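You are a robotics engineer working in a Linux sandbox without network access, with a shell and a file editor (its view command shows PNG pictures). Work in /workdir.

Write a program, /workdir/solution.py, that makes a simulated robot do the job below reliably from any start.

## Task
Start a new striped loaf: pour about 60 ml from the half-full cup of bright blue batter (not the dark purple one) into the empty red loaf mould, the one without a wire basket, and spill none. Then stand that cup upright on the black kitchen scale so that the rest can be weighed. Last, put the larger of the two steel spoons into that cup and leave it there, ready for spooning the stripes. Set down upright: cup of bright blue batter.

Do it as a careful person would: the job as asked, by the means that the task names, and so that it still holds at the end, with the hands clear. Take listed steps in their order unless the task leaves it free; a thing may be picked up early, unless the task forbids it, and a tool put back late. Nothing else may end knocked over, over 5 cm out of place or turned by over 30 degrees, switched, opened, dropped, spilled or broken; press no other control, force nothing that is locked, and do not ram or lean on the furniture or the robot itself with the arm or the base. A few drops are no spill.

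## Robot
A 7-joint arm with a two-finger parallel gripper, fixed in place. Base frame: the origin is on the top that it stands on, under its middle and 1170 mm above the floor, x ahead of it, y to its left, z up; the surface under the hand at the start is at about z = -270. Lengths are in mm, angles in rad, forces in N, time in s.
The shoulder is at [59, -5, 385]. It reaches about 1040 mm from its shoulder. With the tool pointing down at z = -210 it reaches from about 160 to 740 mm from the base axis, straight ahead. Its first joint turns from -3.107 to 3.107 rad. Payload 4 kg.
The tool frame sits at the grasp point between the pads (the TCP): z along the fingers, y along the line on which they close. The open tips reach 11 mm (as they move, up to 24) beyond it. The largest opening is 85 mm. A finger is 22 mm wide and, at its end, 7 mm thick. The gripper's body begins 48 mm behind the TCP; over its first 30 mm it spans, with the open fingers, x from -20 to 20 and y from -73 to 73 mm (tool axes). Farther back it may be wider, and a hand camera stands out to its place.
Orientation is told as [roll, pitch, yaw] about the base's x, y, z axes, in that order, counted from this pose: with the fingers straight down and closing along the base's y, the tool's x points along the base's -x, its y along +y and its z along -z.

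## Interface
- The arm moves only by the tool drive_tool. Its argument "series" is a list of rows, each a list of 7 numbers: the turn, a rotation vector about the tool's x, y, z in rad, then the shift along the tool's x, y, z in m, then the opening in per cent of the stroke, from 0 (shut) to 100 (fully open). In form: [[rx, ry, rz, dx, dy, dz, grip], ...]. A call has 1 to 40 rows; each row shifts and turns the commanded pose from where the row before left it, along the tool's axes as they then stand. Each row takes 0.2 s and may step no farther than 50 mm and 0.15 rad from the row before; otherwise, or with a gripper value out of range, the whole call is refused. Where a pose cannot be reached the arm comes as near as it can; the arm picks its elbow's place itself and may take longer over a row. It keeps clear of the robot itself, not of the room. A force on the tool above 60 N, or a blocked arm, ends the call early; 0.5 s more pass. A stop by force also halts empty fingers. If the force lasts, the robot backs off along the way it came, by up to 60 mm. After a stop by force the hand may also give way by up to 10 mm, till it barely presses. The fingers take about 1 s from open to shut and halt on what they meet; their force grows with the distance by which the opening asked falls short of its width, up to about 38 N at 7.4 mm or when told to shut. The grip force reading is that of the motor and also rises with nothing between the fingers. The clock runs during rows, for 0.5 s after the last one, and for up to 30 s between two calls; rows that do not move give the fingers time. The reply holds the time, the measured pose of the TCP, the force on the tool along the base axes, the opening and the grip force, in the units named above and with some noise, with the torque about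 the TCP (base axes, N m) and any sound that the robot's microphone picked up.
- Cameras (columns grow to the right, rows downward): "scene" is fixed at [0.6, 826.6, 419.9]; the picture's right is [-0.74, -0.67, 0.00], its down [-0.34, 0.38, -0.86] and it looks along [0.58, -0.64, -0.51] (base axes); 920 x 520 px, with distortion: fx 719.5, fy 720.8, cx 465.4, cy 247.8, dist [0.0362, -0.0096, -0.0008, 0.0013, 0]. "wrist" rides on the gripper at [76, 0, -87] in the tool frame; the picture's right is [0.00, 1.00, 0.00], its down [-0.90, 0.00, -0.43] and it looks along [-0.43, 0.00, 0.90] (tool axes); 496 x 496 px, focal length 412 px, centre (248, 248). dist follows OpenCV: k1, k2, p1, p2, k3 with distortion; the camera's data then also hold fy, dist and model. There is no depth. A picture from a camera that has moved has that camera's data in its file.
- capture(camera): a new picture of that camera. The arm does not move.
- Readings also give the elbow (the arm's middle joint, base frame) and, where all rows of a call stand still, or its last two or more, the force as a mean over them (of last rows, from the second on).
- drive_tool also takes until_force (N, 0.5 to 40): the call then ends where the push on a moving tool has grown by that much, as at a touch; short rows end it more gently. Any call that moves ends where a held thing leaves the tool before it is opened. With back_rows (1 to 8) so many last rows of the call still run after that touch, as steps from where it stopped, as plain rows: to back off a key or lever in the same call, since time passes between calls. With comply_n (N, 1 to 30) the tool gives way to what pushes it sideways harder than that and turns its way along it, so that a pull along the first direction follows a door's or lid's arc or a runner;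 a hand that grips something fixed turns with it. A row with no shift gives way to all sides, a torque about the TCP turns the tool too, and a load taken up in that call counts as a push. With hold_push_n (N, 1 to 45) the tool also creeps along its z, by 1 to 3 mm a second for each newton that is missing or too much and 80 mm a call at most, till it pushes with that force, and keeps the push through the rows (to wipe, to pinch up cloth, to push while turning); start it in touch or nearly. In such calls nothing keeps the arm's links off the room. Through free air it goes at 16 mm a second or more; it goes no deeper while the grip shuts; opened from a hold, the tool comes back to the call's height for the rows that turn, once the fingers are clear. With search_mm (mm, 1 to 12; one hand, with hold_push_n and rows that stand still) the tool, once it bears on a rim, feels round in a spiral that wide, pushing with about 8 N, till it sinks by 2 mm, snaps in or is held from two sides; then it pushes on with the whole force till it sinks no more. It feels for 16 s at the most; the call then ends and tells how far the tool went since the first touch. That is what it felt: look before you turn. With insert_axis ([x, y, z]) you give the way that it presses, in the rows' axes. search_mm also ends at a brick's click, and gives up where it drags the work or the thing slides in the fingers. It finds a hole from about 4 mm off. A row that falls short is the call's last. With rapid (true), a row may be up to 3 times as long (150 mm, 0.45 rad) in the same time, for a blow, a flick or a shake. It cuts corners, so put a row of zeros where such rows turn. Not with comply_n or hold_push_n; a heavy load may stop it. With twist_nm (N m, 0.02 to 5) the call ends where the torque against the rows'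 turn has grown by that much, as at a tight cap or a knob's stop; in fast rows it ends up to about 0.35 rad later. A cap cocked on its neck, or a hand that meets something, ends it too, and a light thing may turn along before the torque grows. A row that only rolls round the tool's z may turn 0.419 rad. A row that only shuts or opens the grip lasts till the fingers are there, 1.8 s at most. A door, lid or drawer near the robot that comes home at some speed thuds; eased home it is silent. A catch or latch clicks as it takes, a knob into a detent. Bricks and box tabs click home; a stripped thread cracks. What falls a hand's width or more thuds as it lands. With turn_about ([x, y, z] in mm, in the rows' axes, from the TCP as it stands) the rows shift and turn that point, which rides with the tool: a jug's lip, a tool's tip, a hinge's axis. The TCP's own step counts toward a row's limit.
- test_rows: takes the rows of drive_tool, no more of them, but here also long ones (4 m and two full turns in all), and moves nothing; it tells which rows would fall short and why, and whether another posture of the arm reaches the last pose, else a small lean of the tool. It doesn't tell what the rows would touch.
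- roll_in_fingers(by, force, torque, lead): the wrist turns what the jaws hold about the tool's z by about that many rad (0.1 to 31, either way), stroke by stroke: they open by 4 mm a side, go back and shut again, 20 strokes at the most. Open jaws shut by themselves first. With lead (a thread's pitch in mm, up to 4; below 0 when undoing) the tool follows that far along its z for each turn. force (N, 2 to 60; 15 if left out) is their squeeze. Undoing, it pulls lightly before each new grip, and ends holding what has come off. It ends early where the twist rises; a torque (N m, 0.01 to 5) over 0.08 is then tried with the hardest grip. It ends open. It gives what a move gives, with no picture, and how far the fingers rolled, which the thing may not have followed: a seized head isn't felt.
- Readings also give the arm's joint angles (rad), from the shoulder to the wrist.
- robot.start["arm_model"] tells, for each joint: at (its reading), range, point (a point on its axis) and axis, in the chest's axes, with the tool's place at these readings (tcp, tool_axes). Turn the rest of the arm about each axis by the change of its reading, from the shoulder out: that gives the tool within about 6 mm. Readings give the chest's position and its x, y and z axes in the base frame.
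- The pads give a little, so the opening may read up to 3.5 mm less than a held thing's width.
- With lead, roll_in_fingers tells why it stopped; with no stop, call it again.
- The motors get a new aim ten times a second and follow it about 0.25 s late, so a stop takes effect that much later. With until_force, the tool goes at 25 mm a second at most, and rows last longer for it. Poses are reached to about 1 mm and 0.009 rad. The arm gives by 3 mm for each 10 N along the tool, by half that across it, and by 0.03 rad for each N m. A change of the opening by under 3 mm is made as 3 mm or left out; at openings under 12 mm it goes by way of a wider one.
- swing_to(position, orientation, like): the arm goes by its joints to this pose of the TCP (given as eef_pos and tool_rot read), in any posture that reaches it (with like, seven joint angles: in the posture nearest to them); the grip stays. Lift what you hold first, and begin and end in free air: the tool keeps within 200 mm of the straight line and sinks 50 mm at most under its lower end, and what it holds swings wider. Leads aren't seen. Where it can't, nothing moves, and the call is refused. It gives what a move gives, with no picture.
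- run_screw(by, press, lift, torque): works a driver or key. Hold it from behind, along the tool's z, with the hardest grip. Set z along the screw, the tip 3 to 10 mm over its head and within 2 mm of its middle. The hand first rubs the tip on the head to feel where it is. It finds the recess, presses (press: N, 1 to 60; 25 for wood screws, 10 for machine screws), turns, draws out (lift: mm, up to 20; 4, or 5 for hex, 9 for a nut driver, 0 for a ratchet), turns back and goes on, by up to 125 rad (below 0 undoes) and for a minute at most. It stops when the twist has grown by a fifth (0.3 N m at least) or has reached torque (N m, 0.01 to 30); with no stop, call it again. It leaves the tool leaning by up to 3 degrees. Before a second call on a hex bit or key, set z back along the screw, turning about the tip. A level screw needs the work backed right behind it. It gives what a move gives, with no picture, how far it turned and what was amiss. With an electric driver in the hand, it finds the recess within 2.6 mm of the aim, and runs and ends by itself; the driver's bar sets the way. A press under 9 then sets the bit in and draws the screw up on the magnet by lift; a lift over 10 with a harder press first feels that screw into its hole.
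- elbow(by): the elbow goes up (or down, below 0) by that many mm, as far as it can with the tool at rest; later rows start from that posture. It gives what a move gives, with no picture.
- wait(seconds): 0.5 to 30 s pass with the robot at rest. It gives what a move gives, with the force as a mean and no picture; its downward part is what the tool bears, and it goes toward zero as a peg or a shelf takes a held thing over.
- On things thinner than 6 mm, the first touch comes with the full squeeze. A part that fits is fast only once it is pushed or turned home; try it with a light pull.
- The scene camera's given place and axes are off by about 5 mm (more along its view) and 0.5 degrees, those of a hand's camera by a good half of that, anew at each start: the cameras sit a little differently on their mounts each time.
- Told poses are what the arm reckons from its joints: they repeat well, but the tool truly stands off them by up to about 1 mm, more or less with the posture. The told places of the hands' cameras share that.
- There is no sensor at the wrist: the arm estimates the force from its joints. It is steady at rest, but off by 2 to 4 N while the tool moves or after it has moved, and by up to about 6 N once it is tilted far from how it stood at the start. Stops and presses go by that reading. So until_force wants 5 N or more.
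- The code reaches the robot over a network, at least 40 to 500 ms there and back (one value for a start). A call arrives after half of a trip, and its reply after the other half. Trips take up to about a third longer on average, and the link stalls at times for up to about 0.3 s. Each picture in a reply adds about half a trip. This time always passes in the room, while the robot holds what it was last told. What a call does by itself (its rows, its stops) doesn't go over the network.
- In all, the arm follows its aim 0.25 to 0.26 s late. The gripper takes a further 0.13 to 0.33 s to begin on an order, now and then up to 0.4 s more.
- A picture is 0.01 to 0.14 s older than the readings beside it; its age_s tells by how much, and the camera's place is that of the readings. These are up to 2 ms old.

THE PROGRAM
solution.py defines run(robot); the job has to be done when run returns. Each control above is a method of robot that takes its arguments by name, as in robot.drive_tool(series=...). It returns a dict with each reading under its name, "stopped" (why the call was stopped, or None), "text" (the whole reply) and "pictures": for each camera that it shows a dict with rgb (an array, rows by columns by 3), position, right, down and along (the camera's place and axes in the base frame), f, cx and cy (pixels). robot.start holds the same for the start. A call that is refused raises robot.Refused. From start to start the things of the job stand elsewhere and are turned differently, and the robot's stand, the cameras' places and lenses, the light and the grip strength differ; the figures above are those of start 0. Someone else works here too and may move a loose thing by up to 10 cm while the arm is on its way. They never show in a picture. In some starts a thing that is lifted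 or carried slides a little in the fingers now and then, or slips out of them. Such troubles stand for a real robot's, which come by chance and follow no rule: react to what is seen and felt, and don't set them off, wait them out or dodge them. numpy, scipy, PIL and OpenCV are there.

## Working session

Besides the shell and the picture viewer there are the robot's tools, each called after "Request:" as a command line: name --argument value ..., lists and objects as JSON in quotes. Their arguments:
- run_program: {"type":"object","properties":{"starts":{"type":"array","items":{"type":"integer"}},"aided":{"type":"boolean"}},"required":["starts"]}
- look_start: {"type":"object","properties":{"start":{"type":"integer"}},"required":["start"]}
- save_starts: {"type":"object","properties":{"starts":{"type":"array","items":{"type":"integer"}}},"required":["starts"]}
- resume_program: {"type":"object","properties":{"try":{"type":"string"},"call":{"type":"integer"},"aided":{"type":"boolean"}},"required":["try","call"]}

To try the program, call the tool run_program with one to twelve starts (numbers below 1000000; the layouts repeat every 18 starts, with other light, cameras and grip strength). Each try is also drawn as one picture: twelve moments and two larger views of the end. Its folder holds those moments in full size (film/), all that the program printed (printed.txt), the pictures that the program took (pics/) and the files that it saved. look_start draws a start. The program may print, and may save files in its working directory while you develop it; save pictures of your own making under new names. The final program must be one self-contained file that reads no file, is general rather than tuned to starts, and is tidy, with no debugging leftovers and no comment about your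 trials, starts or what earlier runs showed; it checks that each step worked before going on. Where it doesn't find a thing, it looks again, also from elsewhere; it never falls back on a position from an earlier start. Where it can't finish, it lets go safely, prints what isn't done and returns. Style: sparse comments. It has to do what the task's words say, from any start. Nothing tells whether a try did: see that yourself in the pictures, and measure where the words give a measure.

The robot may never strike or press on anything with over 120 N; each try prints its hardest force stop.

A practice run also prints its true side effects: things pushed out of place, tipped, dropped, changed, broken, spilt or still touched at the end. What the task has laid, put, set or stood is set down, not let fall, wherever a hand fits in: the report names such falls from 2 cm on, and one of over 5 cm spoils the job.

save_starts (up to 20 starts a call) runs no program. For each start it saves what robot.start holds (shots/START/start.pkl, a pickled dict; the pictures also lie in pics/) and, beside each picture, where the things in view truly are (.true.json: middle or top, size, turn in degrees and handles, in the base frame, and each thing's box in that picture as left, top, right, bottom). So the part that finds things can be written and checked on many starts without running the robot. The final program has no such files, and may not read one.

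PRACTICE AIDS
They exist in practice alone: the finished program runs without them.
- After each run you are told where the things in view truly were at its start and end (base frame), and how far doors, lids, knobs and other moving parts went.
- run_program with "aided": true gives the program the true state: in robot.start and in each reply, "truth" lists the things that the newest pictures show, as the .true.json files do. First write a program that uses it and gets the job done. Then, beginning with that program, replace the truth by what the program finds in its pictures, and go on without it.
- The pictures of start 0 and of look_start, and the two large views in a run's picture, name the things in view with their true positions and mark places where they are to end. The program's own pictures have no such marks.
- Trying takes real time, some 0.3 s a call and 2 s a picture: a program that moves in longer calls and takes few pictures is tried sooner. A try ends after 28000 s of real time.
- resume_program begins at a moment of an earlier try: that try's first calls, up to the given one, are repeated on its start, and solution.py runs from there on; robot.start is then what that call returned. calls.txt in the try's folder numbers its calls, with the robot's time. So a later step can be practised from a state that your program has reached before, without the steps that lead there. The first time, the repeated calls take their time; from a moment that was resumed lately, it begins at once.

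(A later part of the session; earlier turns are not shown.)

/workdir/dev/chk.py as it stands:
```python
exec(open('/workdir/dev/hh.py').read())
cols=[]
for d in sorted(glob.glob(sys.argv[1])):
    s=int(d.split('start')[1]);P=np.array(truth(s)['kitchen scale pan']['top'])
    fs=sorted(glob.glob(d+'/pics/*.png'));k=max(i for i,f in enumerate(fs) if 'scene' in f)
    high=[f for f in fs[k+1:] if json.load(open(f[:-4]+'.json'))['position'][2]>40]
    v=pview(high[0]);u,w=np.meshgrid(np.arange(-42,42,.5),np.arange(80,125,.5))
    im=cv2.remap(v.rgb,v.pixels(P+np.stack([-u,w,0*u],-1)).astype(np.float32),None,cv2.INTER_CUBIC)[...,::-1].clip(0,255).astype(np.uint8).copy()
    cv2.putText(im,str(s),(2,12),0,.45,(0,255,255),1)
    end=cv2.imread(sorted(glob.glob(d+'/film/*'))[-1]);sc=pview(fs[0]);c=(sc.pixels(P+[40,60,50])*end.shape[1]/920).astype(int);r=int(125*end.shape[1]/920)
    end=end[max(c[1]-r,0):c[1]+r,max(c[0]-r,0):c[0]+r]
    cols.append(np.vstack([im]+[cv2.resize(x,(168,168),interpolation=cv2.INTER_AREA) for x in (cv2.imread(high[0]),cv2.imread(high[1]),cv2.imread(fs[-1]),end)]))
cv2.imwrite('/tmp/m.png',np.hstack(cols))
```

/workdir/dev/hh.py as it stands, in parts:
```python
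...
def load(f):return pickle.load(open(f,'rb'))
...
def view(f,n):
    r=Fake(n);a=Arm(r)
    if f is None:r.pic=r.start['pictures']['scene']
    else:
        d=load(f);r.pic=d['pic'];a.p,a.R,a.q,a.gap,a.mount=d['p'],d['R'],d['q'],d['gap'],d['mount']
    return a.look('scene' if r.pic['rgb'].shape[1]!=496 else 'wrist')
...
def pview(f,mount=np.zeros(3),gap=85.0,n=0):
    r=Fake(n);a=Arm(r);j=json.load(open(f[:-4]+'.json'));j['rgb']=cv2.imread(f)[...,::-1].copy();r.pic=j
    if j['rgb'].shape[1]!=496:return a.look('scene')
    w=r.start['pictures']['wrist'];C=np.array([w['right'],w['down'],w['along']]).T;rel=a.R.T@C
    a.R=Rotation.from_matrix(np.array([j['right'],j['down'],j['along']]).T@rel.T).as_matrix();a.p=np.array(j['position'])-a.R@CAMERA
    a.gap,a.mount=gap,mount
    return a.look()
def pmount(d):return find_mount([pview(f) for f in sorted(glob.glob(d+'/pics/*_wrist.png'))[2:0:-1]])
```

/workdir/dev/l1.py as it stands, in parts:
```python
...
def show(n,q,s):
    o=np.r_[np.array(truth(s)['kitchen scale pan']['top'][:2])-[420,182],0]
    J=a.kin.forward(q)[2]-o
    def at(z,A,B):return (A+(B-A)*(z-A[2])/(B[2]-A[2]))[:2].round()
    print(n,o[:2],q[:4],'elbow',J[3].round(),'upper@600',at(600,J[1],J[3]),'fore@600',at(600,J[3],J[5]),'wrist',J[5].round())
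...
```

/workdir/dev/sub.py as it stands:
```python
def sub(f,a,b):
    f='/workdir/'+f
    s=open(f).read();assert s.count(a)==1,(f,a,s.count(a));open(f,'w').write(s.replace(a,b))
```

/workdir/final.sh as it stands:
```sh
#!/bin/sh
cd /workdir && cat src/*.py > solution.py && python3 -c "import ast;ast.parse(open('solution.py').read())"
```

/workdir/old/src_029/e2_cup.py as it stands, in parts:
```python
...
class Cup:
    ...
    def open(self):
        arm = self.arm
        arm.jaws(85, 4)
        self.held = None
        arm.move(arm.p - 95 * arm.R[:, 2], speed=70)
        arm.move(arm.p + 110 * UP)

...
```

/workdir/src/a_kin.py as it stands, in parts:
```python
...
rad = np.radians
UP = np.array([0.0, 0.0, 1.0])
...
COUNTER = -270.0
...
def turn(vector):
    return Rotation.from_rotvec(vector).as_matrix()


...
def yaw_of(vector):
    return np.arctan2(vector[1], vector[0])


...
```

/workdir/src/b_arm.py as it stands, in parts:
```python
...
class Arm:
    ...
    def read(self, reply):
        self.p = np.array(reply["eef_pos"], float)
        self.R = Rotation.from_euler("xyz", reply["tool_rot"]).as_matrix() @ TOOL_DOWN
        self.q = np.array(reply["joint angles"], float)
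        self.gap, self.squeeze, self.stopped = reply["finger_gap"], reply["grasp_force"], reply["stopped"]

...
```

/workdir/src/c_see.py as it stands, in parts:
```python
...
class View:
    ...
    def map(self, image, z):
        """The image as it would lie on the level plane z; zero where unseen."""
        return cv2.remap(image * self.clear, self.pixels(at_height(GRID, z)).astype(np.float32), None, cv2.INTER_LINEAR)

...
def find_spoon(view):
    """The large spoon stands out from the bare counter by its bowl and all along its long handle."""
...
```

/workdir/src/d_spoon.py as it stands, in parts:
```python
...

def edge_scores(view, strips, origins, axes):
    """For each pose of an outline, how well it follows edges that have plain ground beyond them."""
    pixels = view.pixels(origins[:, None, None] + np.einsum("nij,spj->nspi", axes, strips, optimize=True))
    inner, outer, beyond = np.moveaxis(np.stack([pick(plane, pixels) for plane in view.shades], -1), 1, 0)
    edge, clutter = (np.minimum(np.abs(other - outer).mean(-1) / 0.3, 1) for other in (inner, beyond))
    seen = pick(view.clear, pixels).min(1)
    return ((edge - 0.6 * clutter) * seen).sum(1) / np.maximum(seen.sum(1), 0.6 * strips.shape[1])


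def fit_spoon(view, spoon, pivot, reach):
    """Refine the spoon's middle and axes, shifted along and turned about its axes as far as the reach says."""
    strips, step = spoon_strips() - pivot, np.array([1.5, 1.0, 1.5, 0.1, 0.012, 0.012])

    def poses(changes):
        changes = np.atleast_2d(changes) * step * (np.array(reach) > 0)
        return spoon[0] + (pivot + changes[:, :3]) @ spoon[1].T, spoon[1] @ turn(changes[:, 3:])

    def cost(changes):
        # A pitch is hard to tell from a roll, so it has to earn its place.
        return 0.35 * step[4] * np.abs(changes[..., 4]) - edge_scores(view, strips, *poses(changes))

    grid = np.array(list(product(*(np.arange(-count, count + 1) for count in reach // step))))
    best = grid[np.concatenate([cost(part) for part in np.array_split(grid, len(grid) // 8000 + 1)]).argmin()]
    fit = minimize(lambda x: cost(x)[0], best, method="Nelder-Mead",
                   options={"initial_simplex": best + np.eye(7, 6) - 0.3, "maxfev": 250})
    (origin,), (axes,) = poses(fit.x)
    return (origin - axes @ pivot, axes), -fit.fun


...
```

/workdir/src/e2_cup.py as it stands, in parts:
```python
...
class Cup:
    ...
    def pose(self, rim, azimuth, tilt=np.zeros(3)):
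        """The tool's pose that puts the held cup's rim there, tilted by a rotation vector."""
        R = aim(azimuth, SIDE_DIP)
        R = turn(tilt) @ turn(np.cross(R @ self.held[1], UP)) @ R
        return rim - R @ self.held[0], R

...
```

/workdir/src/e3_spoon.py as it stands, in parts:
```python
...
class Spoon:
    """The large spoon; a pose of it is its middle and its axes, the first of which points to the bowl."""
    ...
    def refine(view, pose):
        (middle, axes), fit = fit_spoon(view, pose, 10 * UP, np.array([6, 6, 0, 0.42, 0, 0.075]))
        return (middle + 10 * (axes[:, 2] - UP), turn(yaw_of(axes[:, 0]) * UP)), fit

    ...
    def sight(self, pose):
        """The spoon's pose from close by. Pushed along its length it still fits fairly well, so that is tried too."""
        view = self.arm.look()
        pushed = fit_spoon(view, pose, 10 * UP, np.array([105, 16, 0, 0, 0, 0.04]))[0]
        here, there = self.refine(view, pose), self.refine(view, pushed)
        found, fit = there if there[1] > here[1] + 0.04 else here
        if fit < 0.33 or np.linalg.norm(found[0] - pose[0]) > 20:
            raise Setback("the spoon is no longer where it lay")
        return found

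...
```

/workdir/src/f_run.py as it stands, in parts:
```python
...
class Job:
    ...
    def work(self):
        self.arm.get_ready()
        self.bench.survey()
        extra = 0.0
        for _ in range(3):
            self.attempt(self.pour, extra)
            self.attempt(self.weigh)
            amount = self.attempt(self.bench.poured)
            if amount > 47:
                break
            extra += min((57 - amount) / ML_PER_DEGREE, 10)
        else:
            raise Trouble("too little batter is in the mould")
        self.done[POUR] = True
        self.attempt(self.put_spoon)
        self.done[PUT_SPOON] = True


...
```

View /tmp/m1.png

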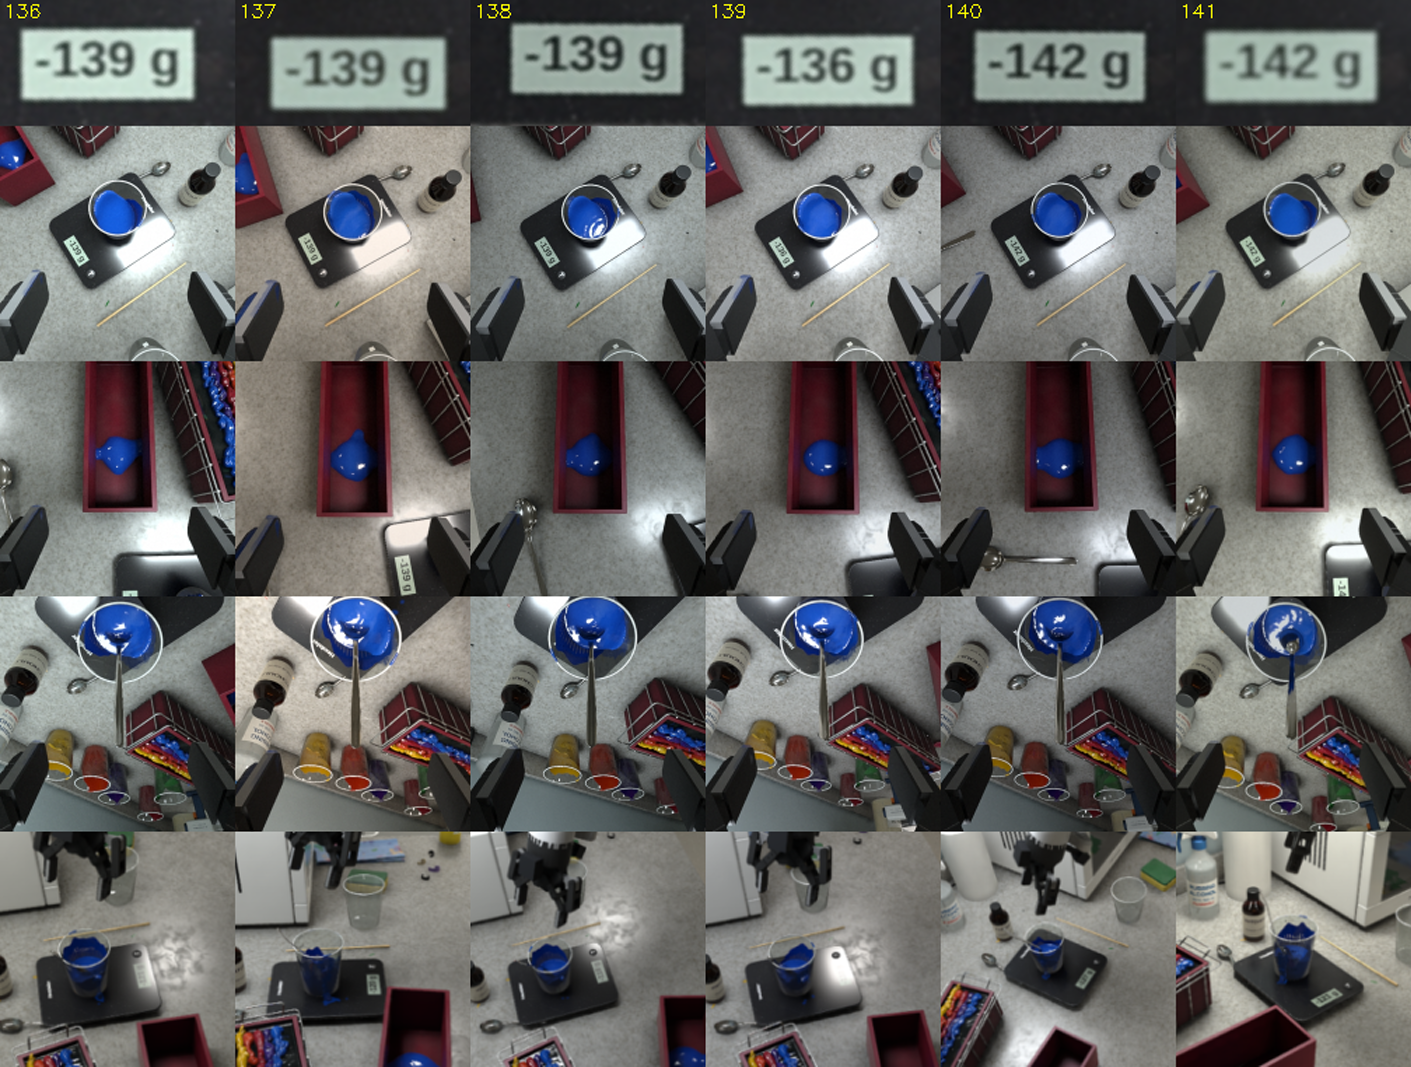

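View /tmp/m2.png

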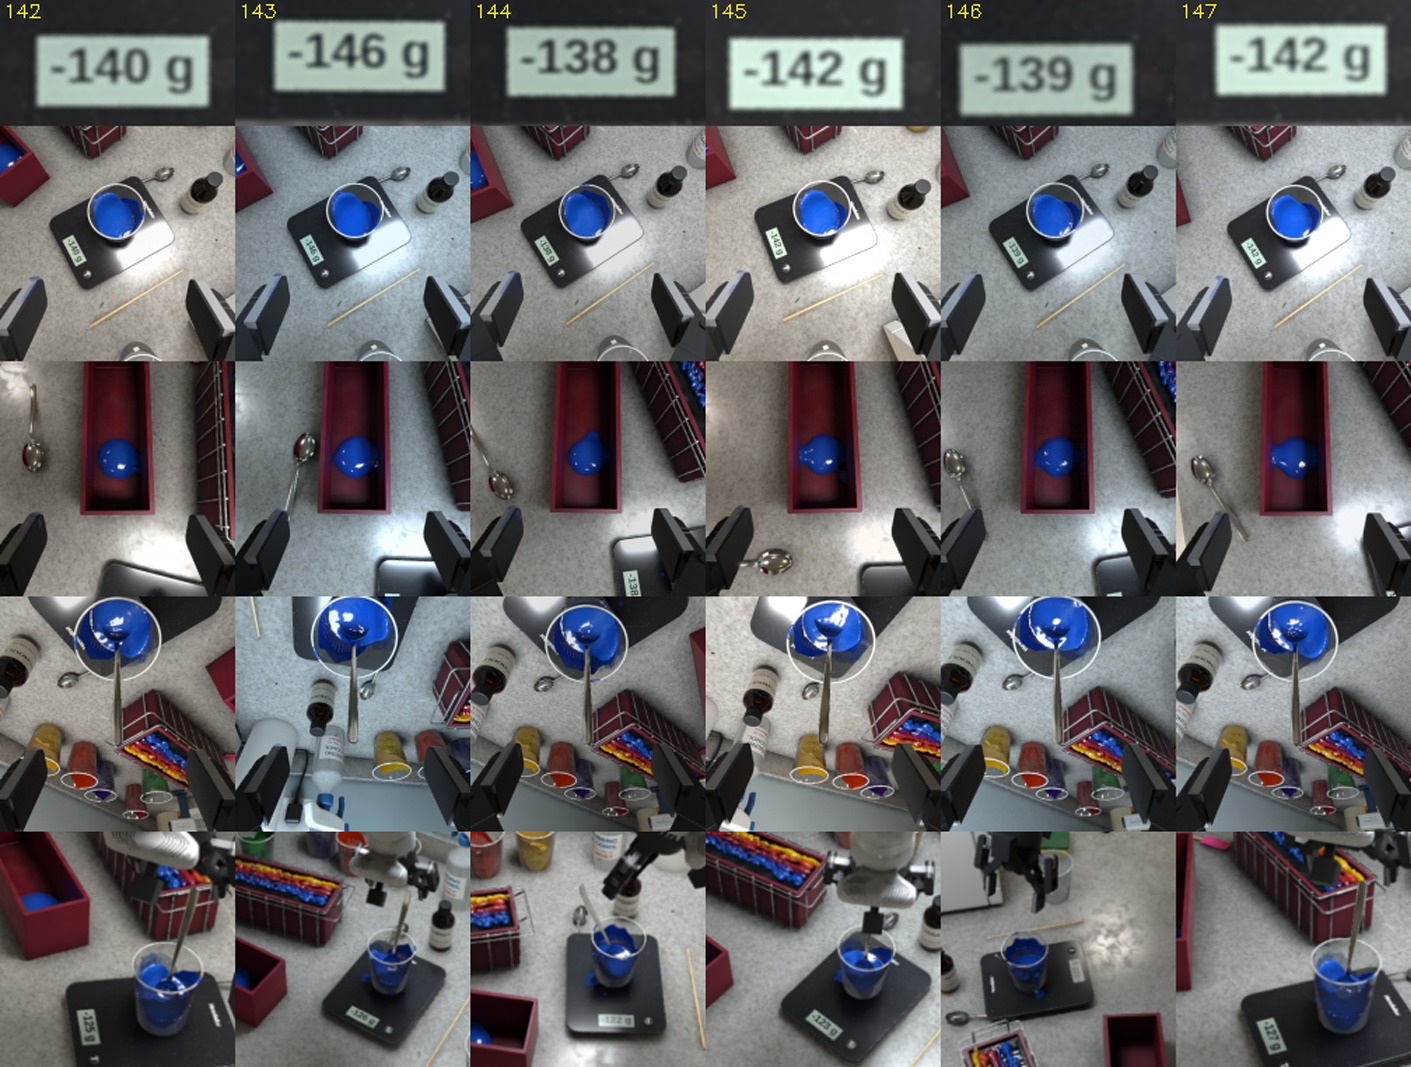

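View /workdir/runs/045_start141/film.png

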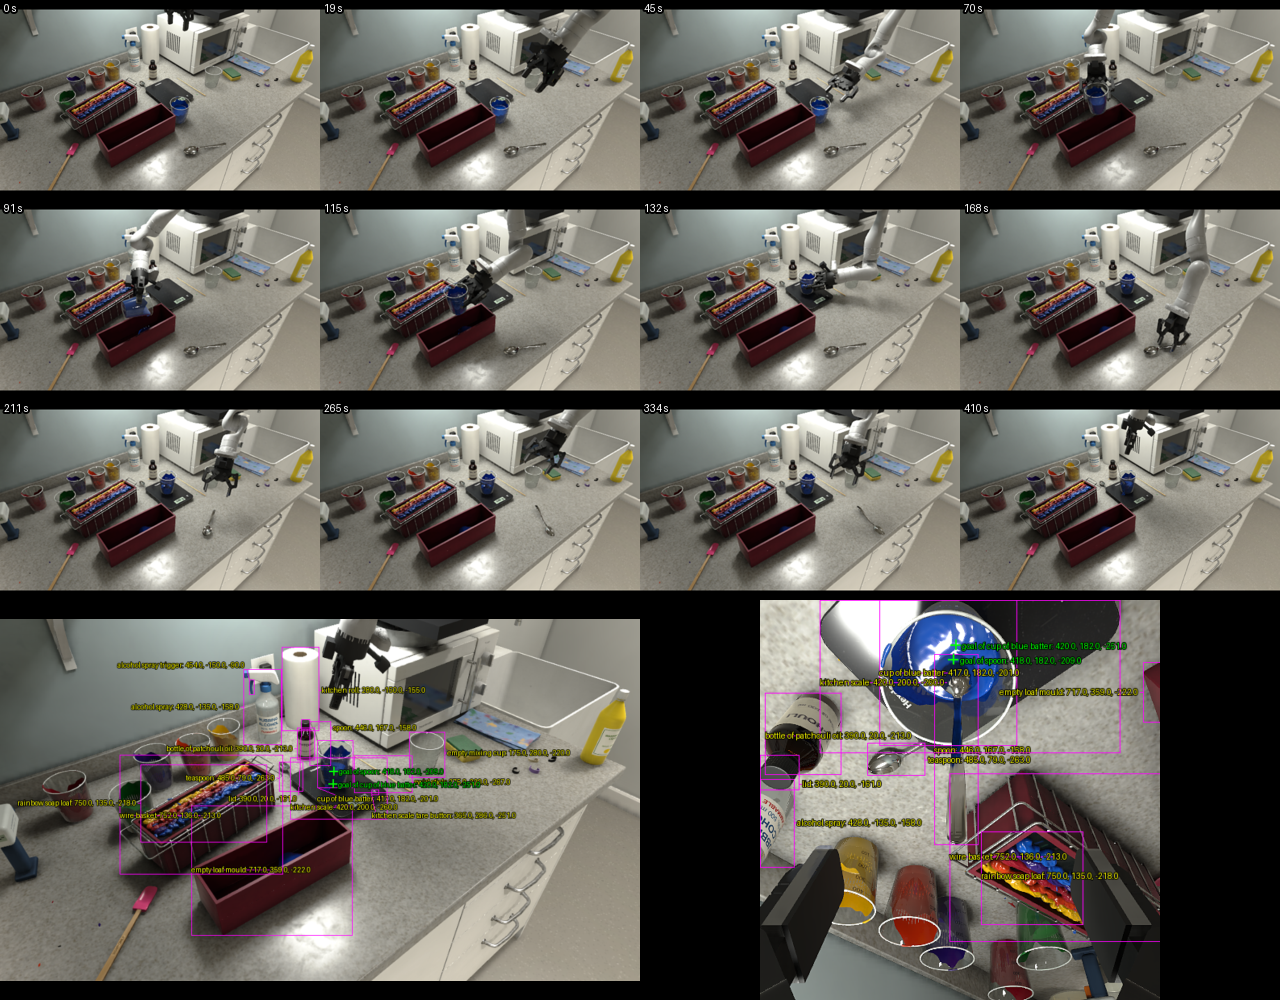

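```bash
cd /workdir; ls runs/045_start145/pics | grep png | tr '\n' ' '; echo; ls runs/045_start141/pics | grep png | tr '\n' ' '; echo; cat dev/show.py; cat dev/amt.py; cat src/d_cup.py
```

```text
000_scene.png 000_wrist.png 001_scene.png 002_wrist.png 007_wrist.png 011_wrist.png 014_wrist.png 018_wrist.png 020_wrist.png 024_wrist.png 026_wrist.png 039_wrist.png 041_wrist.png 044_wrist.png 047_wrist.png 050_wrist.png 062_scene.png 063_wrist.png 066_wrist.png 072_wrist.png 079_scene.png 085_wrist.png 091_scene.png 093_wrist.png 103_wrist.png 105_wrist.png 108_wrist.png 113_wrist.png 119_wrist.png 122_wrist.png 127_wrist.png 150_wrist.png 157_wrist.png 163_wrist.png 166_wrist.png 172_wrist.png 184_wrist.png 190_wrist.png 198_wrist.png 
000_scene.png 000_wrist.png 001_scene.png 002_wrist.png 007_wrist.png 012_wrist.png 015_wrist.png 020_wrist.png 023_wrist.png 026_wrist.png 029_wrist.png 033_wrist.png 035_wrist.png 037_wrist.png 041_wrist.png 043_wrist.png 055_scene.png 056_wrist.png 059_wrist.png 064_wrist.png 072_scene.png 078_wrist.png 082_scene.png 085_wrist.png 095_wrist.png 097_wrist.png 101_wrist.png 105_wrist.png 131_wrist.png 136_wrist.png 148_wrist.png 160_wrist.png 162_wrist.png 168_wrist.png 177_wrist.png 180_wrist.png 185_wrist.png 201_wrist.png 203_wrist.png 205_wrist.png 211_wrist.png 223_wrist.png 227_wrist.png 235_wrist.png 
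import sys,pickle,cv2,numpy as np
# show.py out cols scale files...
out,cols,sc=sys.argv[1],int(sys.argv[2]),float(sys.argv[3])
ims=[]
for f in sys.argv[4:]:
    im=pickle.load(open(f,'rb'))['pic']['rgb'][:,:,::-1].copy() if f.endswith('pkl') else cv2.imread(f)
    im=cv2.resize(im,None,fx=sc,fy=sc,interpolation=cv2.INTER_CUBIC if sc>1 else cv2.INTER_AREA)
    cv2.putText(im,'/'.join(f.split('/')[1:]).replace('pics/','').replace('start','s')[:-4],(4,14),0,.45,(0,255,255),1)
    ims.append(im)
H=max(i.shape[0] for i in ims);W=max(i.shape[1] for i in ims)
rows=(len(ims)+cols-1)//cols
M=np.zeros((H*rows,W*cols,3),np.uint8)
for k,i in enumerate(ims):M[k//cols*H:k//cols*H+i.shape[0],k%cols*W:k%cols*W+i.shape[1]]=i
cv2.imwrite(out,M)
exec(open('/workdir/dev/hh.py').read())
from multiprocessing import Pool
def one(d):
    s=int(d.split('start')[1]);T=truth(s);m=pmount(d)
    fs=sorted(glob.glob(d+'/pics/*_wrist.png'));J=[json.load(open(f[:-4]+'.json')) for f in fs]
    low=[f for f,j in zip(fs,J) if j['position'][2]<-30][:3]
    rim=np.r_[T['cup of blue batter']['centre'][:2],-171.];depths=np.arange(25,75,.2);sh=0
    for f in low:
        v=pview(f,m);rim,ax,seen=fit_rim(v,rim,UP);sh=sh+shore_scores(v,rim,depths)
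    M=T['empty loaf mould'];box=Box([*M['centre'][:2],-222.5],[154,52,47.5],rad(M['yaw']))
    sc=sorted(glob.glob(d+'/pics/*_scene.png'))[4]
    high=[f for f,j in zip(fs,J) if f>sc and j['position'][2]>40]
    pv=pool_volume(pview(high[1],m),box)
    return f'{s} V0 {volume(depths[sh.argmax()]):.1f} seen {seen:.2f} pool {pv:.1f} D {np.sqrt(pv/12.5*1000*4/np.pi):.1f}'
with Pool(4) as P:print('\n'.join(P.map(one,[d for a in sys.argv[1:] for d in sorted(glob.glob(a))])))


RIM, CUP_HEIGHT, TAPER = 44.3, 99.0, 0.09
BORE, DEPTH = 42.6, 97.5


def fit_rim(view, rim, axis, standing=False):
    """Refine the middle and axis of the cup's rim by the two edges of its bead; also gives the share seen."""
    fits = [snap_rim(view, rim, axis, standing, spans) for spans in ((2.5, 1.2), (7, 3, 1.2))]
    return max(fits, key=lambda fit: fit[2])


def snap_rim(view, rim, axis, standing, spans):
    shade, batter = np.log(view.rgb[..., 0] + 25), view.blueness()
    freedoms = np.eye(6)[:2 if standing else 6]

    def misses(rays, rim, axis):
        spokes = unit(view.origin + rays * ((rim - view.origin) @ axis / (rays @ axis))[:, None] - rim)
        return ((rim + RIM * spokes - view.origin) * unit(np.cross(rays, np.cross(axis, spokes)))).sum(1)

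    def moved(change):
        return rim + change[:3], unit(axis + change[3:] / 50)

    for span in spans:
        spokes = ring(axis, np.linspace(0, 2 * np.pi, 180, endpoint=False))
        across = unit(np.cross(rim + RIM * spokes - view.origin, np.cross(axis, spokes)))
        strips = (rim + RIM * spokes)[:, None] + across[:, None] * np.arange(-span - 1.5, span + 1.55, 0.1)[:, None]
        profile = cv2.blur(view.sample(shade, strips), (1, 3))
        steps = profile[:, 8:] - profile[:, :-8]
        first, second = steps[:, :-22], steps[:, 22:]
        bead = np.sqrt(np.abs(first * second)) * np.where(first * second < 0, 1, 0.5)
        points = strips[np.arange(180), bead.argmax(1) + 15]
        inside = (np.abs(view.pixels(points) - view.centre) < view.centre - 8).all(1)
        inside &= view.sample(batter, points) < 0
        rays = (points - view.origin)[inside & (bead.max(1) > 0.04)]
        if len(rays) < 20:
            return rim, axis, 0.0
        x = least_squares(lambda x: np.r_[misses(rays, *moved(x @ freedoms)), 0.01 * x], np.zeros(len(freedoms)),
                          loss="cauchy", f_scale=span / 6).x
        rim, axis = moved(x @ freedoms)
    return rim, axis, (np.abs(misses(rays, rim, axis)) < 0.3).sum() / max(inside.sum(), 100)


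def track_rim(view, rim, axis):
    """The rim of the held cup, which may have slid or pitched between the pads; all in the tool's frame."""
    best = rim, axis, 0.0
    for shift in ([0, 0, 0], [7, 0, 0], [0, 0, 8], [-7, 0, 0], [0, 0, -8]):
        for pitch in rad([0, -8, 8, -16, 16]):
            T = view.R @ turn([0, pitch, 0])
            found = fit_rim(view, view.p + T @ (rim + shift), T @ axis)
            if found[2] > best[2]:
                best = view.R.T @ (found[0] - view.p), view.R.T @ found[1], found[2]
        if best[2] > 0.78:
            break
    return best


def cup_box(rim):
    return Box(rim - CUP_HEIGHT / 2 * UP, [RIM + 1, RIM + 1, CUP_HEIGHT / 2], corner=RIM + 1)


def find_cup(view, floor=COUNTER, blue=True):
    """The rim's middle of a standing cup: a pale ring over a disc that is, or is not, bright blue."""
    ridge = np.clip(cv2.morphologyEx(view.rgb.min(2), cv2.MORPH_TOPHAT, np.ones((9, 9))) / 25, 0.01, 2)
    batter = np.where(view.glare(), np.float32(0.2), view.blueness())

    def parts(u, v):
        r = np.hypot(u, v)
        disc = contrast_mask(r < 35, (r > 60) & (r < 72)) if blue else -1.0 * (r < 35) / (r < 35).sum()
        return disc, contrast_mask(abs(r - RIM) < 2, abs(abs(r - RIM) - 6) < 2)

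    xy, _, score = match([view.map(batter, floor + 45), view.map(ridge, floor + CUP_HEIGHT)], parts, 74, [0.0])
    rim, _, seen = fit_rim(view, np.r_[xy, floor + CUP_HEIGHT], UP, standing=True)
    return rim, score * min(seen / 0.8, 1)


def shore_scores(view, rim, depths):
    """For each depth under the rim, how well a level edge of the batter shows there."""
    spokes = ring(UP, np.linspace(0, 2 * np.pi, 120, endpoint=False))
    spokes = spokes[spokes @ (view.origin - rim) < 25]
    shore = rim - depths[:, None, None] * UP + (BORE - TAPER * depths)[:, None, None] * spokes
    above, below = (np.stack([view.sample(view.rgb[..., k], shore + lift * UP) for k in range(3)], -1)
                    for lift in (0.5, -0.5))
    return (np.minimum(np.linalg.norm(above - below, axis=-1), 20) * view.sample(view.clear, shore)).mean(1)


def volume(depth):
    """Millilitres in the upright cup when the surface lies this far under the rim."""
    top, bottom = BORE - TAPER * np.array([depth, DEPTH])
    return np.pi * (DEPTH - depth) * (top ** 2 + top * bottom + bottom ** 2) / 3000


def pool_volume(view, mould):
    """Rough millilitres of batter in the mould, from the area of its pool."""
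    floor = Box(mould.middle, mould.half - [8, 8, 0], mould.yaw).distance(at_height(GRID, COUNTER + 9)) <= 0
    blue = (floor & (view.map(view.blueness(), COUNTER + 9) > 0)).astype(np.uint8)
    area = cv2.morphologyEx(blue, cv2.MORPH_CLOSE, np.ones((9, 9))).sum() * CELL ** 2
    return area * 12.5 / 1000
```

```bash
cd /workdir; d=runs/045_start145/pics; python3 dev/show.py /tmp/m.png 4 0.75 $d/108_wrist.png $d/113_wrist.png $d/122_wrist.png $d/127_wrist.png $d/150_wrist.png $d/157_wrist.png $d/166_wrist.png $d/172_wrist.png; python3 dev/amt.py 'runs/045*'
```

```text
136 V0 212.6 seen 0.95 pool 51.9 D 72.7
137 V0 210.7 seen 0.87 pool 64.3 D 81.0
138 V0 213.5 seen 0.88 pool 56.2 D 75.7
139 V0 212.6 seen 0.93 pool 52.4 D 73.1
140 V0 209.8 seen 0.85 pool 63.1 D 80.2
141 V0 210.7 seen 0.92 pool 56.5 D 75.9
142 V0 212.6 seen 0.87 pool 58.4 D 77.1
143 V0 210.7 seen 0.90 pool 61.3 D 79.0
144 V0 213.5 seen 1.00 pool 57.5 D 76.6
145 V0 210.7 seen 0.94 pool 55.9 D 75.4
146 V0 211.6 seen 0.94 pool 57.0 D 76.2
147 V0 212.6 seen 0.97 pool 62.5 D 79.8
```

View /tmp/m.png

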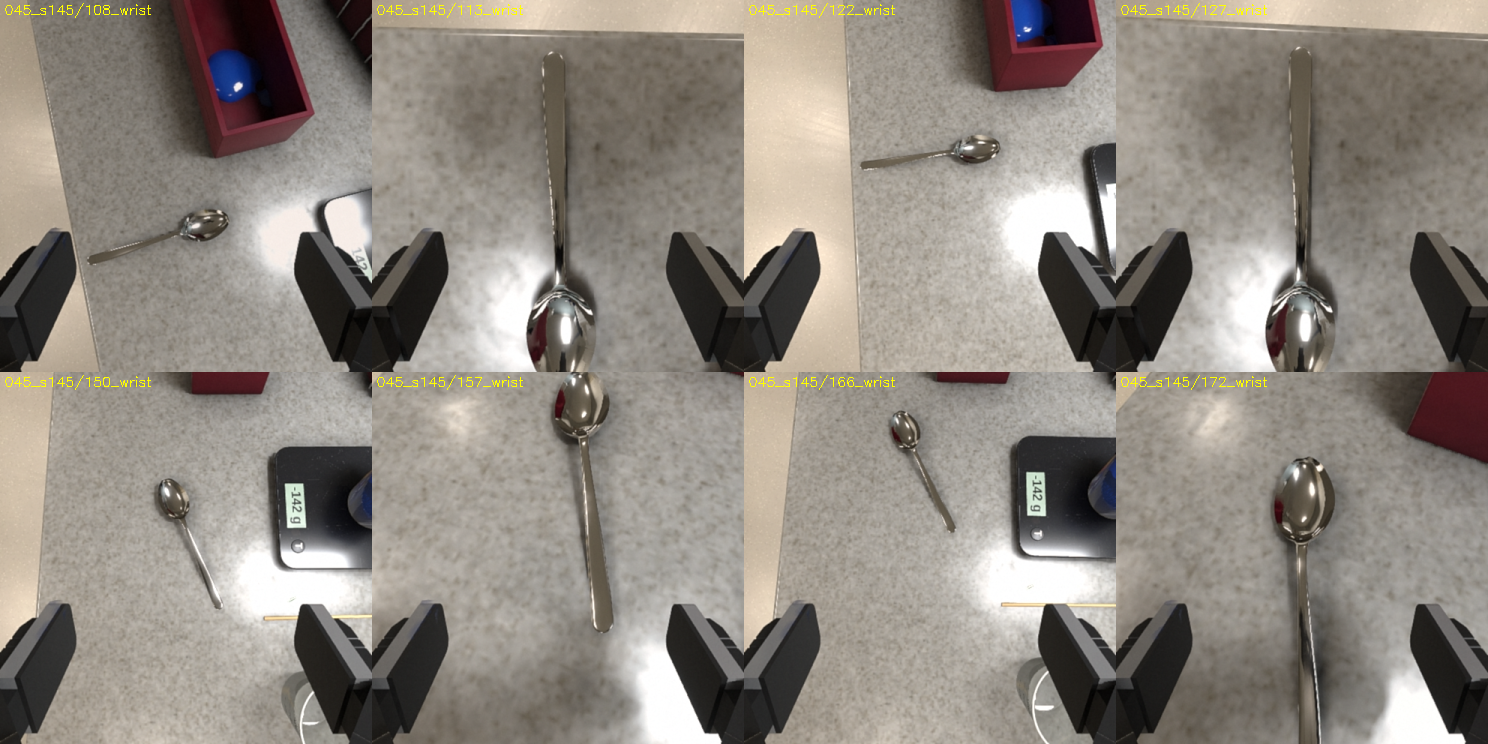

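```bash
cd /workdir; cat > /tmp/t2.py <<'E'
exec(open('/workdir/dev/hh.py').read())
d='runs/045_start145';m=pmount(d);print(m)
for a,b in ((108,113),(122,127)):
    v=pview(f'{d}/pics/{a}_wrist.png',m);xy,yaw,sc=find_spoon(v);pose,fit=Spoon.refine(v,(np.r_[xy,COUNTER],turn(yaw*UP)))
    print('far',pose[0],np.degrees(yaw_of(pose[1][:,0])),sc,fit)
    w=pview(f'{d}/pics/{b}_wrist.png',m)
    pushed,f0=fit_spoon(w,pose,10*UP,np.array([105,16,0,0,0,.04]))
    for p,f in (Spoon.refine(w,pose),Spoon.refine(w,pushed),(pushed,f0)):print('  ',p[0],np.degrees(yaw_of(p[1][:,0])).round(1),round(f,2))
E
python3 /tmp/t2.py
```

```text
[0.18 1.81 2.57]
far [ 459.01  574.57 -270.  ] -86.89993528440495 0.7029656171798706 0.3660183336114315
   [ 459.    570.67 -270.  ] -87.2 0.57
   [ 463.31  524.91 -270.  ] -86.7 0.54
   [ 463.4   525.03 -270.  ] -86.4 0.54
far [ 461.13  571.38 -270.  ] -87.512459676106 0.7491846084594727 0.4144733423829464
   [ 458.84  570.9  -270.  ] -87.3 0.57
   [ 458.83  570.91 -270.  ] -87.3 0.57
   [ 458.91  570.98 -270.  ] -87.1 0.54
```

```bash
cd /workdir; python3 - <<'E'
exec(open('dev/sub.py').read())
sub('src/d_spoon.py','''def edge_scores(view, strips, origins, axes):
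    """For each pose of an outline, how well it follows edges that have plain ground beyond them."""''','''def edge_scores(view, strips, origins, axes, share=0.6):
    """For each pose of an outline, how well it follows edges with plain ground beyond them; a share of it must show."""''')
sub('src/d_spoon.py','0.6 * strips.shape[1])','share * strips.shape[1])')
sub('src/d_spoon.py','def fit_spoon(view, spoon, pivot, reach):','def fit_spoon(view, spoon, pivot, reach, share=0.6):')
sub('src/d_spoon.py','*poses(changes))\n','*poses(changes), share)\n')
E
cat > dev/hov4.py <<'E'
exec(open('/workdir/dev/hh.py').read())
from multiprocessing import Pool
R=[r for r in load('dev/hov.pkl') if r[4]>.3];H=load('dev/hov3.pkl')
d='runs/045_start145';m=pmount(d);p=(np.array([459,574.6,-270.]),turn(rad(-86.9)*UP));q=(np.array([459,570.7,-270.]),turn(rad(-87.2)*UP))
R.append((d+'/pics/113_wrist.png',m,p,q,.57))
def get(f,m):return view(f,0) if f.endswith('pkl') else pview(f,m)
def test(w,pose):
    a,fa=Spoon.refine(w,pose)
    g,fg=fit_spoon(w,pose,10*UP,np.array([105,16,0,0,0,.04]),1)
    sa=fit_spoon(w,a,10*UP,np.array([3,1,0,0,0,.012]),1)[1]
    return fa,a[0],sa,fg,g[0]
def one(i):
    b,m,p0,p1,f1=R[i];w=get(b,m)
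    res=[('real',b,p0[0],p1[0],test(w,p0))]
    for h in H:
        if h[1]==b and not isinstance(h[0],str) and h[4][0][0]>=.33:res.append((h[0],b,h[2],p1[0],test(w,(h[2],p1[1]))))
    return res
with Pool(2) as P:O=sum(P.map(one,range(len(R)),1),[])
pickle.dump(O,open('dev/hov4.pkl','wb'))
D=[(np.linalg.norm(o[4][4]-o[4][1]),o) for o in O]
print('real, largest disagreements')
for d,o in sorted([x for x in D if isinstance(x[1][0],str)],key=lambda x:-x[0])[:10]:print(round(d,1),o[1],np.round([o[4][k] for k in (0,2,3)],2))
print('shifted, least disagreements of',sum(not isinstance(o[0],str) for o in O))
for d,o in sorted([x for x in D if not isinstance(x[1][0],str)],key=lambda x:x[0])[:10]:print(round(d,1),o[1],o[0].round(),round(np.linalg.norm(o[4][1]-o[3]),1),np.round([o[4][k] for k in (0,2,3)],2))
E
export MALLOC_TRIM_THRESHOLD_=2000000000 MALLOC_MMAP_THRESHOLD_=2000000000 OMP_NUM_THREADS=1 OPENBLAS_NUM_THREADS=1; time python3 dev/hov4.py
```

```text
real, largest disagreements
28.9 runs/026_start56/37_take.fetch_w.pkl [0.53 0.47 0.44]
23.1 runs/043_start126/23_take.fetch_w.pkl [0.4  0.25 0.57]
16.2 runs/030_start111/pics/227_wrist.png [0.44 0.41 0.37]
14.2 runs/028_start58/27_take.fetch_w.pkl [0.68 0.37 0.52]
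12.0 runs/030_start111/pics/312_wrist.png [0.44 0.4  0.34]
11.8 runs/030_start114/pics/130_wrist.png [0.63 0.46 0.49]
9.4 runs/043_start124/30_take.fetch_w.pkl [0.55 0.36 0.38]
9.2 runs/028_start60/28_take.fetch_w.pkl [0.59 0.37 0.43]
8.8 runs/030_start111/pics/167_wrist.png [0.44 0.31 0.27]
8.2 runs/026_start69/32_take.fetch_w.pkl [0.47 0.24 0.48]
shifted, least disagreements of 87
15.7 runs/030_start114/pics/157_wrist.png [21.  2.  0.] 14.5 [0.4  0.37 0.54]
16.4 runs/037_start122/pics/156_wrist.png [21.  6.  0.] 14.3 [0.33 0.24 0.35]
16.4 runs/039_start130/pics/150_wrist.png [24.  5.  0.] 17.4 [0.39 0.32 0.57]
18.3 runs/037_start124/pics/105_wrist.png [ 21. -10.   0.] 18.4 [0.35 0.25 0.55]
18.3 runs/030_start114/pics/105_wrist.png [-25.   2.   0.] 20.2 [0.38 0.32 0.42]
18.6 runs/043_start120/21_take.fetch_w.pkl [-24.  -6.   0.] 17.6 [0.4  0.33 0.57]
18.6 runs/026_start56/37_take.fetch_w.pkl [-20.  12.   0.] 15.4 [0.37 0.27 0.49]
18.7 runs/030_start111/pics/110_wrist.png [25.  6.  0.] 18.1 [0.4  0.33 0.62]
18.9 runs/039_start133/pics/103_wrist.png [22.  1.  0.] 18.8 [0.43 0.23 0.62]
19.1 runs/026_start57/25_take.fetch_w.pkl [22. -2.  0.] 17.7 [0.39 0.32 0.6 ]
real	3m31.128s
user	6m49.463s
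sys	0m0.858s
```

```bash
cd /workdir; python3 - <<'E'
exec(open('dev/sub.py').read())
sub('src/e3_spoon.py','''        pushed = fit_spoon(view, pose, 10 * UP, np.array([105, 16, 0, 0, 0, 0.04]))[0]
        here, there = self.refine(view, pose), self.refine(view, pushed)
        found, fit = there if there[1] > here[1] + 0.04 else here
        if fit < 0.33 or np.linalg.norm(found[0] - pose[0]) > 20:
''','''        found, fit = self.refine(view, pose)
        here, anywhere = (fit_spoon(view, found, 10 * UP, np.array([along, across, 0, 0, 0, 0.04]), 1)[1]
                          for along, across in ((12, 3), (105, 16)))
        if fit < 0.33 or anywhere > here + 0.04:
''')
s=open('dev/hov4.py').read()
s=s.replace('''    g,fg=fit_spoon(w,pose,10*UP,np.array([105,16,0,0,0,.04]),1)
    sa=fit_spoon(w,a,10*UP,np.array([3,1,0,0,0,.012]),1)[1]
''','''    g,fg=fit_spoon(w,a,10*UP,np.array([105,16,0,0,0,.04]),1)
    sa=fit_spoon(w,a,10*UP,np.array([12,3,0,0,0,.04]),1)[1]
''').replace("np.linalg.norm(o[4][4]-o[4][1]),o","100*(o[4][3]-o[4][2]),o").replace("[:10]","[:18]").replace('hov4.pkl','hov5.pkl')
s=s.replace("def get(","R.append(('runs/044_start134/21_fetch.sight_w.pkl',None,*[(np.array([447,561,-270.]),turn(rad(170.5)*UP))]*2,.4))\ndef get(")
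open('dev/hov5.py','w').write(s)
E
export MALLOC_TRIM_THRESHOLD_=2000000000 MALLOC_MMAP_THRESHOLD_=2000000000 OMP_NUM_THREADS=1 OPENBLAS_NUM_THREADS=1; time python3 dev/hov5.py
```

```text
real, largest disagreements
19.0 runs/044_start134/21_fetch.sight_w.pkl [0.32 0.28 0.47]
11.8 runs/043_start126/23_take.fetch_w.pkl [0.4  0.32 0.44]
3.7 runs/028_start58/27_take.fetch_w.pkl [0.68 0.5  0.53]
0.0 runs/026_start54/25_take.fetch_w.pkl [0.67 0.43 0.43]
0.0 runs/026_start54/30_take.fetch_w.pkl [0.59 0.57 0.57]
0.0 runs/026_start54/32_take.fetch_w.pkl [0.62 0.61 0.61]
0.0 runs/026_start54/36_take.fetch_w.pkl [0.64 0.62 0.62]
0.0 runs/026_start56/25_take.fetch_w.pkl [0.66 0.64 0.64]
0.0 runs/026_start56/29_take.fetch_w.pkl [0.65 0.63 0.63]
0.0 runs/026_start56/33_take.fetch_w.pkl [0.51 0.64 0.64]
0.0 runs/026_start56/37_take.fetch_w.pkl [0.53 0.5  0.5 ]
0.0 runs/026_start56/39_take.fetch_w.pkl [0.66 0.53 0.53]
0.0 runs/026_start57/25_take.fetch_w.pkl [0.68 0.6  0.6 ]
0.0 runs/026_start57/27_take.fetch_w.pkl [0.54 0.43 0.43]
0.0 runs/026_start60/25_take.fetch_w.pkl [0.61 0.57 0.57]
0.0 runs/026_start60/27_take.fetch_w.pkl [0.59 0.56 0.56]
0.0 runs/026_start64/25_take.fetch_w.pkl [0.61 0.67 0.67]
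0.0 runs/026_start69/28_take.fetch_w.pkl [0.65 0.49 0.49]
shifted, least disagreements of 87
-7.8 runs/030_start111/pics/110_wrist.png [25.  6.  0.] 18.1 [0.4  0.49 0.41]
-3.5 runs/039_start133/pics/103_wrist.png [22.  1.  0.] 18.8 [0.43 0.45 0.41]
0.0 runs/030_start114/pics/157_wrist.png [21.  2.  0.] 14.5 [0.4  0.56 0.56]
1.3 runs/037_start125/pics/109_wrist.png [20.  9.  0.] 21.1 [0.35 0.41 0.42]
3.1 runs/037_start121/pics/163_wrist.png [30.  1.  0.] 22.5 [0.36 0.35 0.38]
3.8 runs/026_start56/25_take.fetch_w.pkl [26.  4.  0.] 21.9 [0.43 0.53 0.57]
4.3 runs/030_start113/pics/105_wrist.png [26. -8.  0.] 24.4 [0.49 0.29 0.33]
4.4 runs/037_start121/pics/134_wrist.png [28. -2.  0.] 22.6 [0.38 0.33 0.37]
4.9 runs/037_start118/pics/109_wrist.png [35.  7.  0.] 30.6 [0.35 0.35 0.4 ]
6.7 runs/030_start114/pics/105_wrist.png [-25.   2.   0.] 20.2 [0.38 0.35 0.42]
7.3 runs/026_start70/27_take.fetch_w.pkl [ 49. -10.   0.] 54.2 [0.38 0.25 0.33]
7.6 runs/043_start126/29_take.fetch_w.pkl [-44.   7.   0.] 39.1 [0.38 0.28 0.35]
7.7 runs/026_start57/27_take.fetch_w.pkl [32.  0.  0.] 26.6 [0.35 0.35 0.43]
7.8 runs/026_start56/39_take.fetch_w.pkl [-29.  -1.   0.] 23.4 [0.41 0.4  0.48]
9.2 runs/039_start134/pics/134_wrist.png [-26.  -5.   0.] 22.8 [0.41 0.31 0.4 ]
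9.4 runs/030_start109/pics/134_wrist.png [-22.  -9.   0.] 20.5 [0.36 0.32 0.42]
9.6 runs/039_start127/pics/156_wrist.png [-28.   4.   0.] 31.3 [0.36 0.25 0.35]
9.7 runs/030_start111/pics/403_wrist.png [-47.   4.   0.] 39.8 [0.38 0.44 0.53]
real	3m23.631s
user	6m40.925s
sys	0m0.822s
```

```bash
cd /workdir; md5sum solution.py old/solution_045.py; grep -n -A12 "def sight(self" src/e3_spoon.py; diff <(cat src/*.py) old/solution_045.py
```

```text
d2b4bac752fbcaf0c45b11cb292b9b07  solution.py
d2b4bac752fbcaf0c45b11cb292b9b07  old/solution_045.py
74:    def sight(self, pose):
75-        """The spoon's pose from close by. Pushed along its length it still fits fairly well, so that is tried too."""
76-        view = self.arm.look()
77-        found, fit = self.refine(view, pose)
78-        here, anywhere = (fit_spoon(view, found, 10 * UP, np.array([along, across, 0, 0, 0, 0.04]), 1)[1]
79-                          for along, across in ((12, 3), (105, 16)))
80-        if fit < 0.33 or anywhere > here + 0.04:
81-            raise Setback("the spoon is no longer where it lay")
82-        return found
83-
84-    def fetch(self, pose, grip, opening, hover, way):
85-        arm = self.arm
86-        arm.go(hover)
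636,637c636,637
< def edge_scores(view, strips, origins, axes, share=0.6):
<     """For each pose of an outline, how well it follows edges with plain ground beyond them; a share of it must show."""
---
> def edge_scores(view, strips, origins, axes):
>     """For each pose of an outline, how well it follows edges that have plain ground beyond them."""
642c642
<     return ((edge - 0.6 * clutter) * seen).sum(1) / np.maximum(seen.sum(1), share * strips.shape[1])
---
>     return ((edge - 0.6 * clutter) * seen).sum(1) / np.maximum(seen.sum(1), 0.6 * strips.shape[1])
645c645
< def fit_spoon(view, spoon, pivot, reach, share=0.6):
---
> def fit_spoon(view, spoon, pivot, reach):
655c655
<         return 0.35 * step[4] * np.abs(changes[..., 4]) - edge_scores(view, strips, *poses(changes), share)
---
>         return 0.35 * step[4] * np.abs(changes[..., 4]) - edge_scores(view, strips, *poses(changes))
1002,1005c1002,1005
<         found, fit = self.refine(view, pose)
<         here, anywhere = (fit_spoon(view, found, 10 * UP, np.array([along, across, 0, 0, 0, 0.04]), 1)[1]
<                           for along, across in ((12, 3), (105, 16)))
<         if fit < 0.33 or anywhere > here + 0.04:
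---
>         pushed = fit_spoon(view, pose, 10 * UP, np.array([105, 16, 0, 0, 0, 0.04]))[0]
>         here, there = self.refine(view, pose), self.refine(view, pushed)
>         found, fit = there if there[1] > here[1] + 0.04 else here
>         if fit < 0.33 or np.linalg.norm(found[0] - pose[0]) > 20:
```

```bash
cd /workdir; python3 - <<'E'
exec(open('dev/sub.py').read())
sub('src/e3_spoon.py','anywhere > here + 0.04','anywhere > here + 0.05')
sub('src/d_spoon.py','''    """For each pose of an outline, how well it follows edges with plain ground beyond them; a share of it must show."""''','''    """How well an outline, in each pose, follows edges with plain ground beyond them; this share of it should show."""''')
E
awk 'length>120' src/*.py
for r in 037 039; do python3 dev/chk.py "runs/$r*"; cp /tmp/m.png /tmp/m$r.png; done; python3 -c "
import cv2,numpy as np
a,b=(cv2.imread(f'/tmp/m{r}.png')[:90] for r in ('037','039'));W=max(a.shape[1],b.shape[1])
cv2.imwrite('/tmp/m.png',np.vstack([np.pad(x,((0,0),(0,W-x.shape[1]),(0,0))) for x in (a,b)]))"; python3 dev/amt.py 'runs/037*' 'runs/039*'
```

```text
117 V0 211.6 seen 0.84 pool 55.2 D 75.0
118 V0 210.7 seen 0.92 pool 58.0 D 76.8
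119 V0 211.6 seen 0.95 pool 60.5 D 78.5
120 V0 215.4 seen 0.78 pool 50.5 D 71.7
121 V0 209.8 seen 0.99 pool 56.1 D 75.6
122 V0 209.8 seen 0.85 pool 53.5 D 73.8
123 V0 210.7 seen 0.94 pool 55.4 D 75.1
124 V0 211.6 seen 0.85 pool 61.0 D 78.8
125 V0 211.6 seen 0.92 pool 53.4 D 73.8
126 V0 212.6 seen 0.93 pool 53.1 D 73.6
127 V0 209.8 seen 0.93 pool 58.9 D 77.5
128 V0 210.7 seen 0.99 pool 47.2 D 69.3
129 V0 209.8 seen 0.95 pool 54.1 D 74.3
130 V0 213.5 seen 1.00 pool 53.2 D 73.6
131 V0 214.4 seen 0.81 pool 52.0 D 72.8
132 V0 210.7 seen 0.81 pool 57.4 D 76.5
133 V0 213.5 seen 0.95 pool 54.2 D 74.3
134 V0 213.5 seen 0.92 pool 49.1 D 70.7
135 V0 212.6 seen 0.83 pool 60.9 D 78.7
```

View /tmp/m.png

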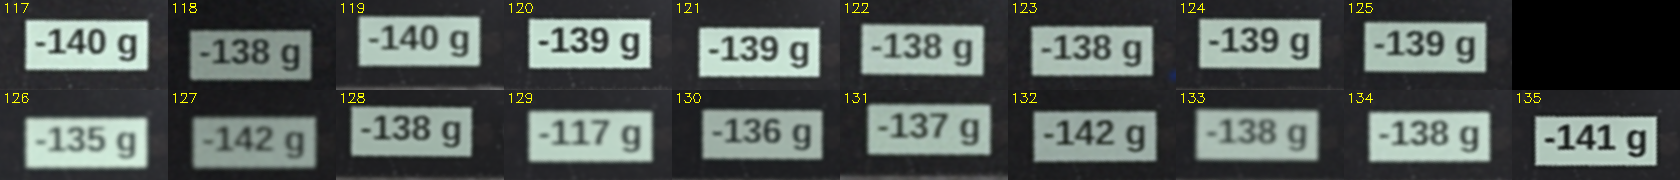

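```bash
cd /workdir; python3 - <<'E'
exec(open('dev/sub.py').read())
sub('src/f_run.py','if amount > 47:','if amount > 44:')
E
./final.sh; md5sum solution.py; awk 'length>120' solution.py | wc -l; cp solution.py old/solution_046.py
```

```text
5f3ebc89698e6c04f74ecc6209c5e246  solution.py
0
```

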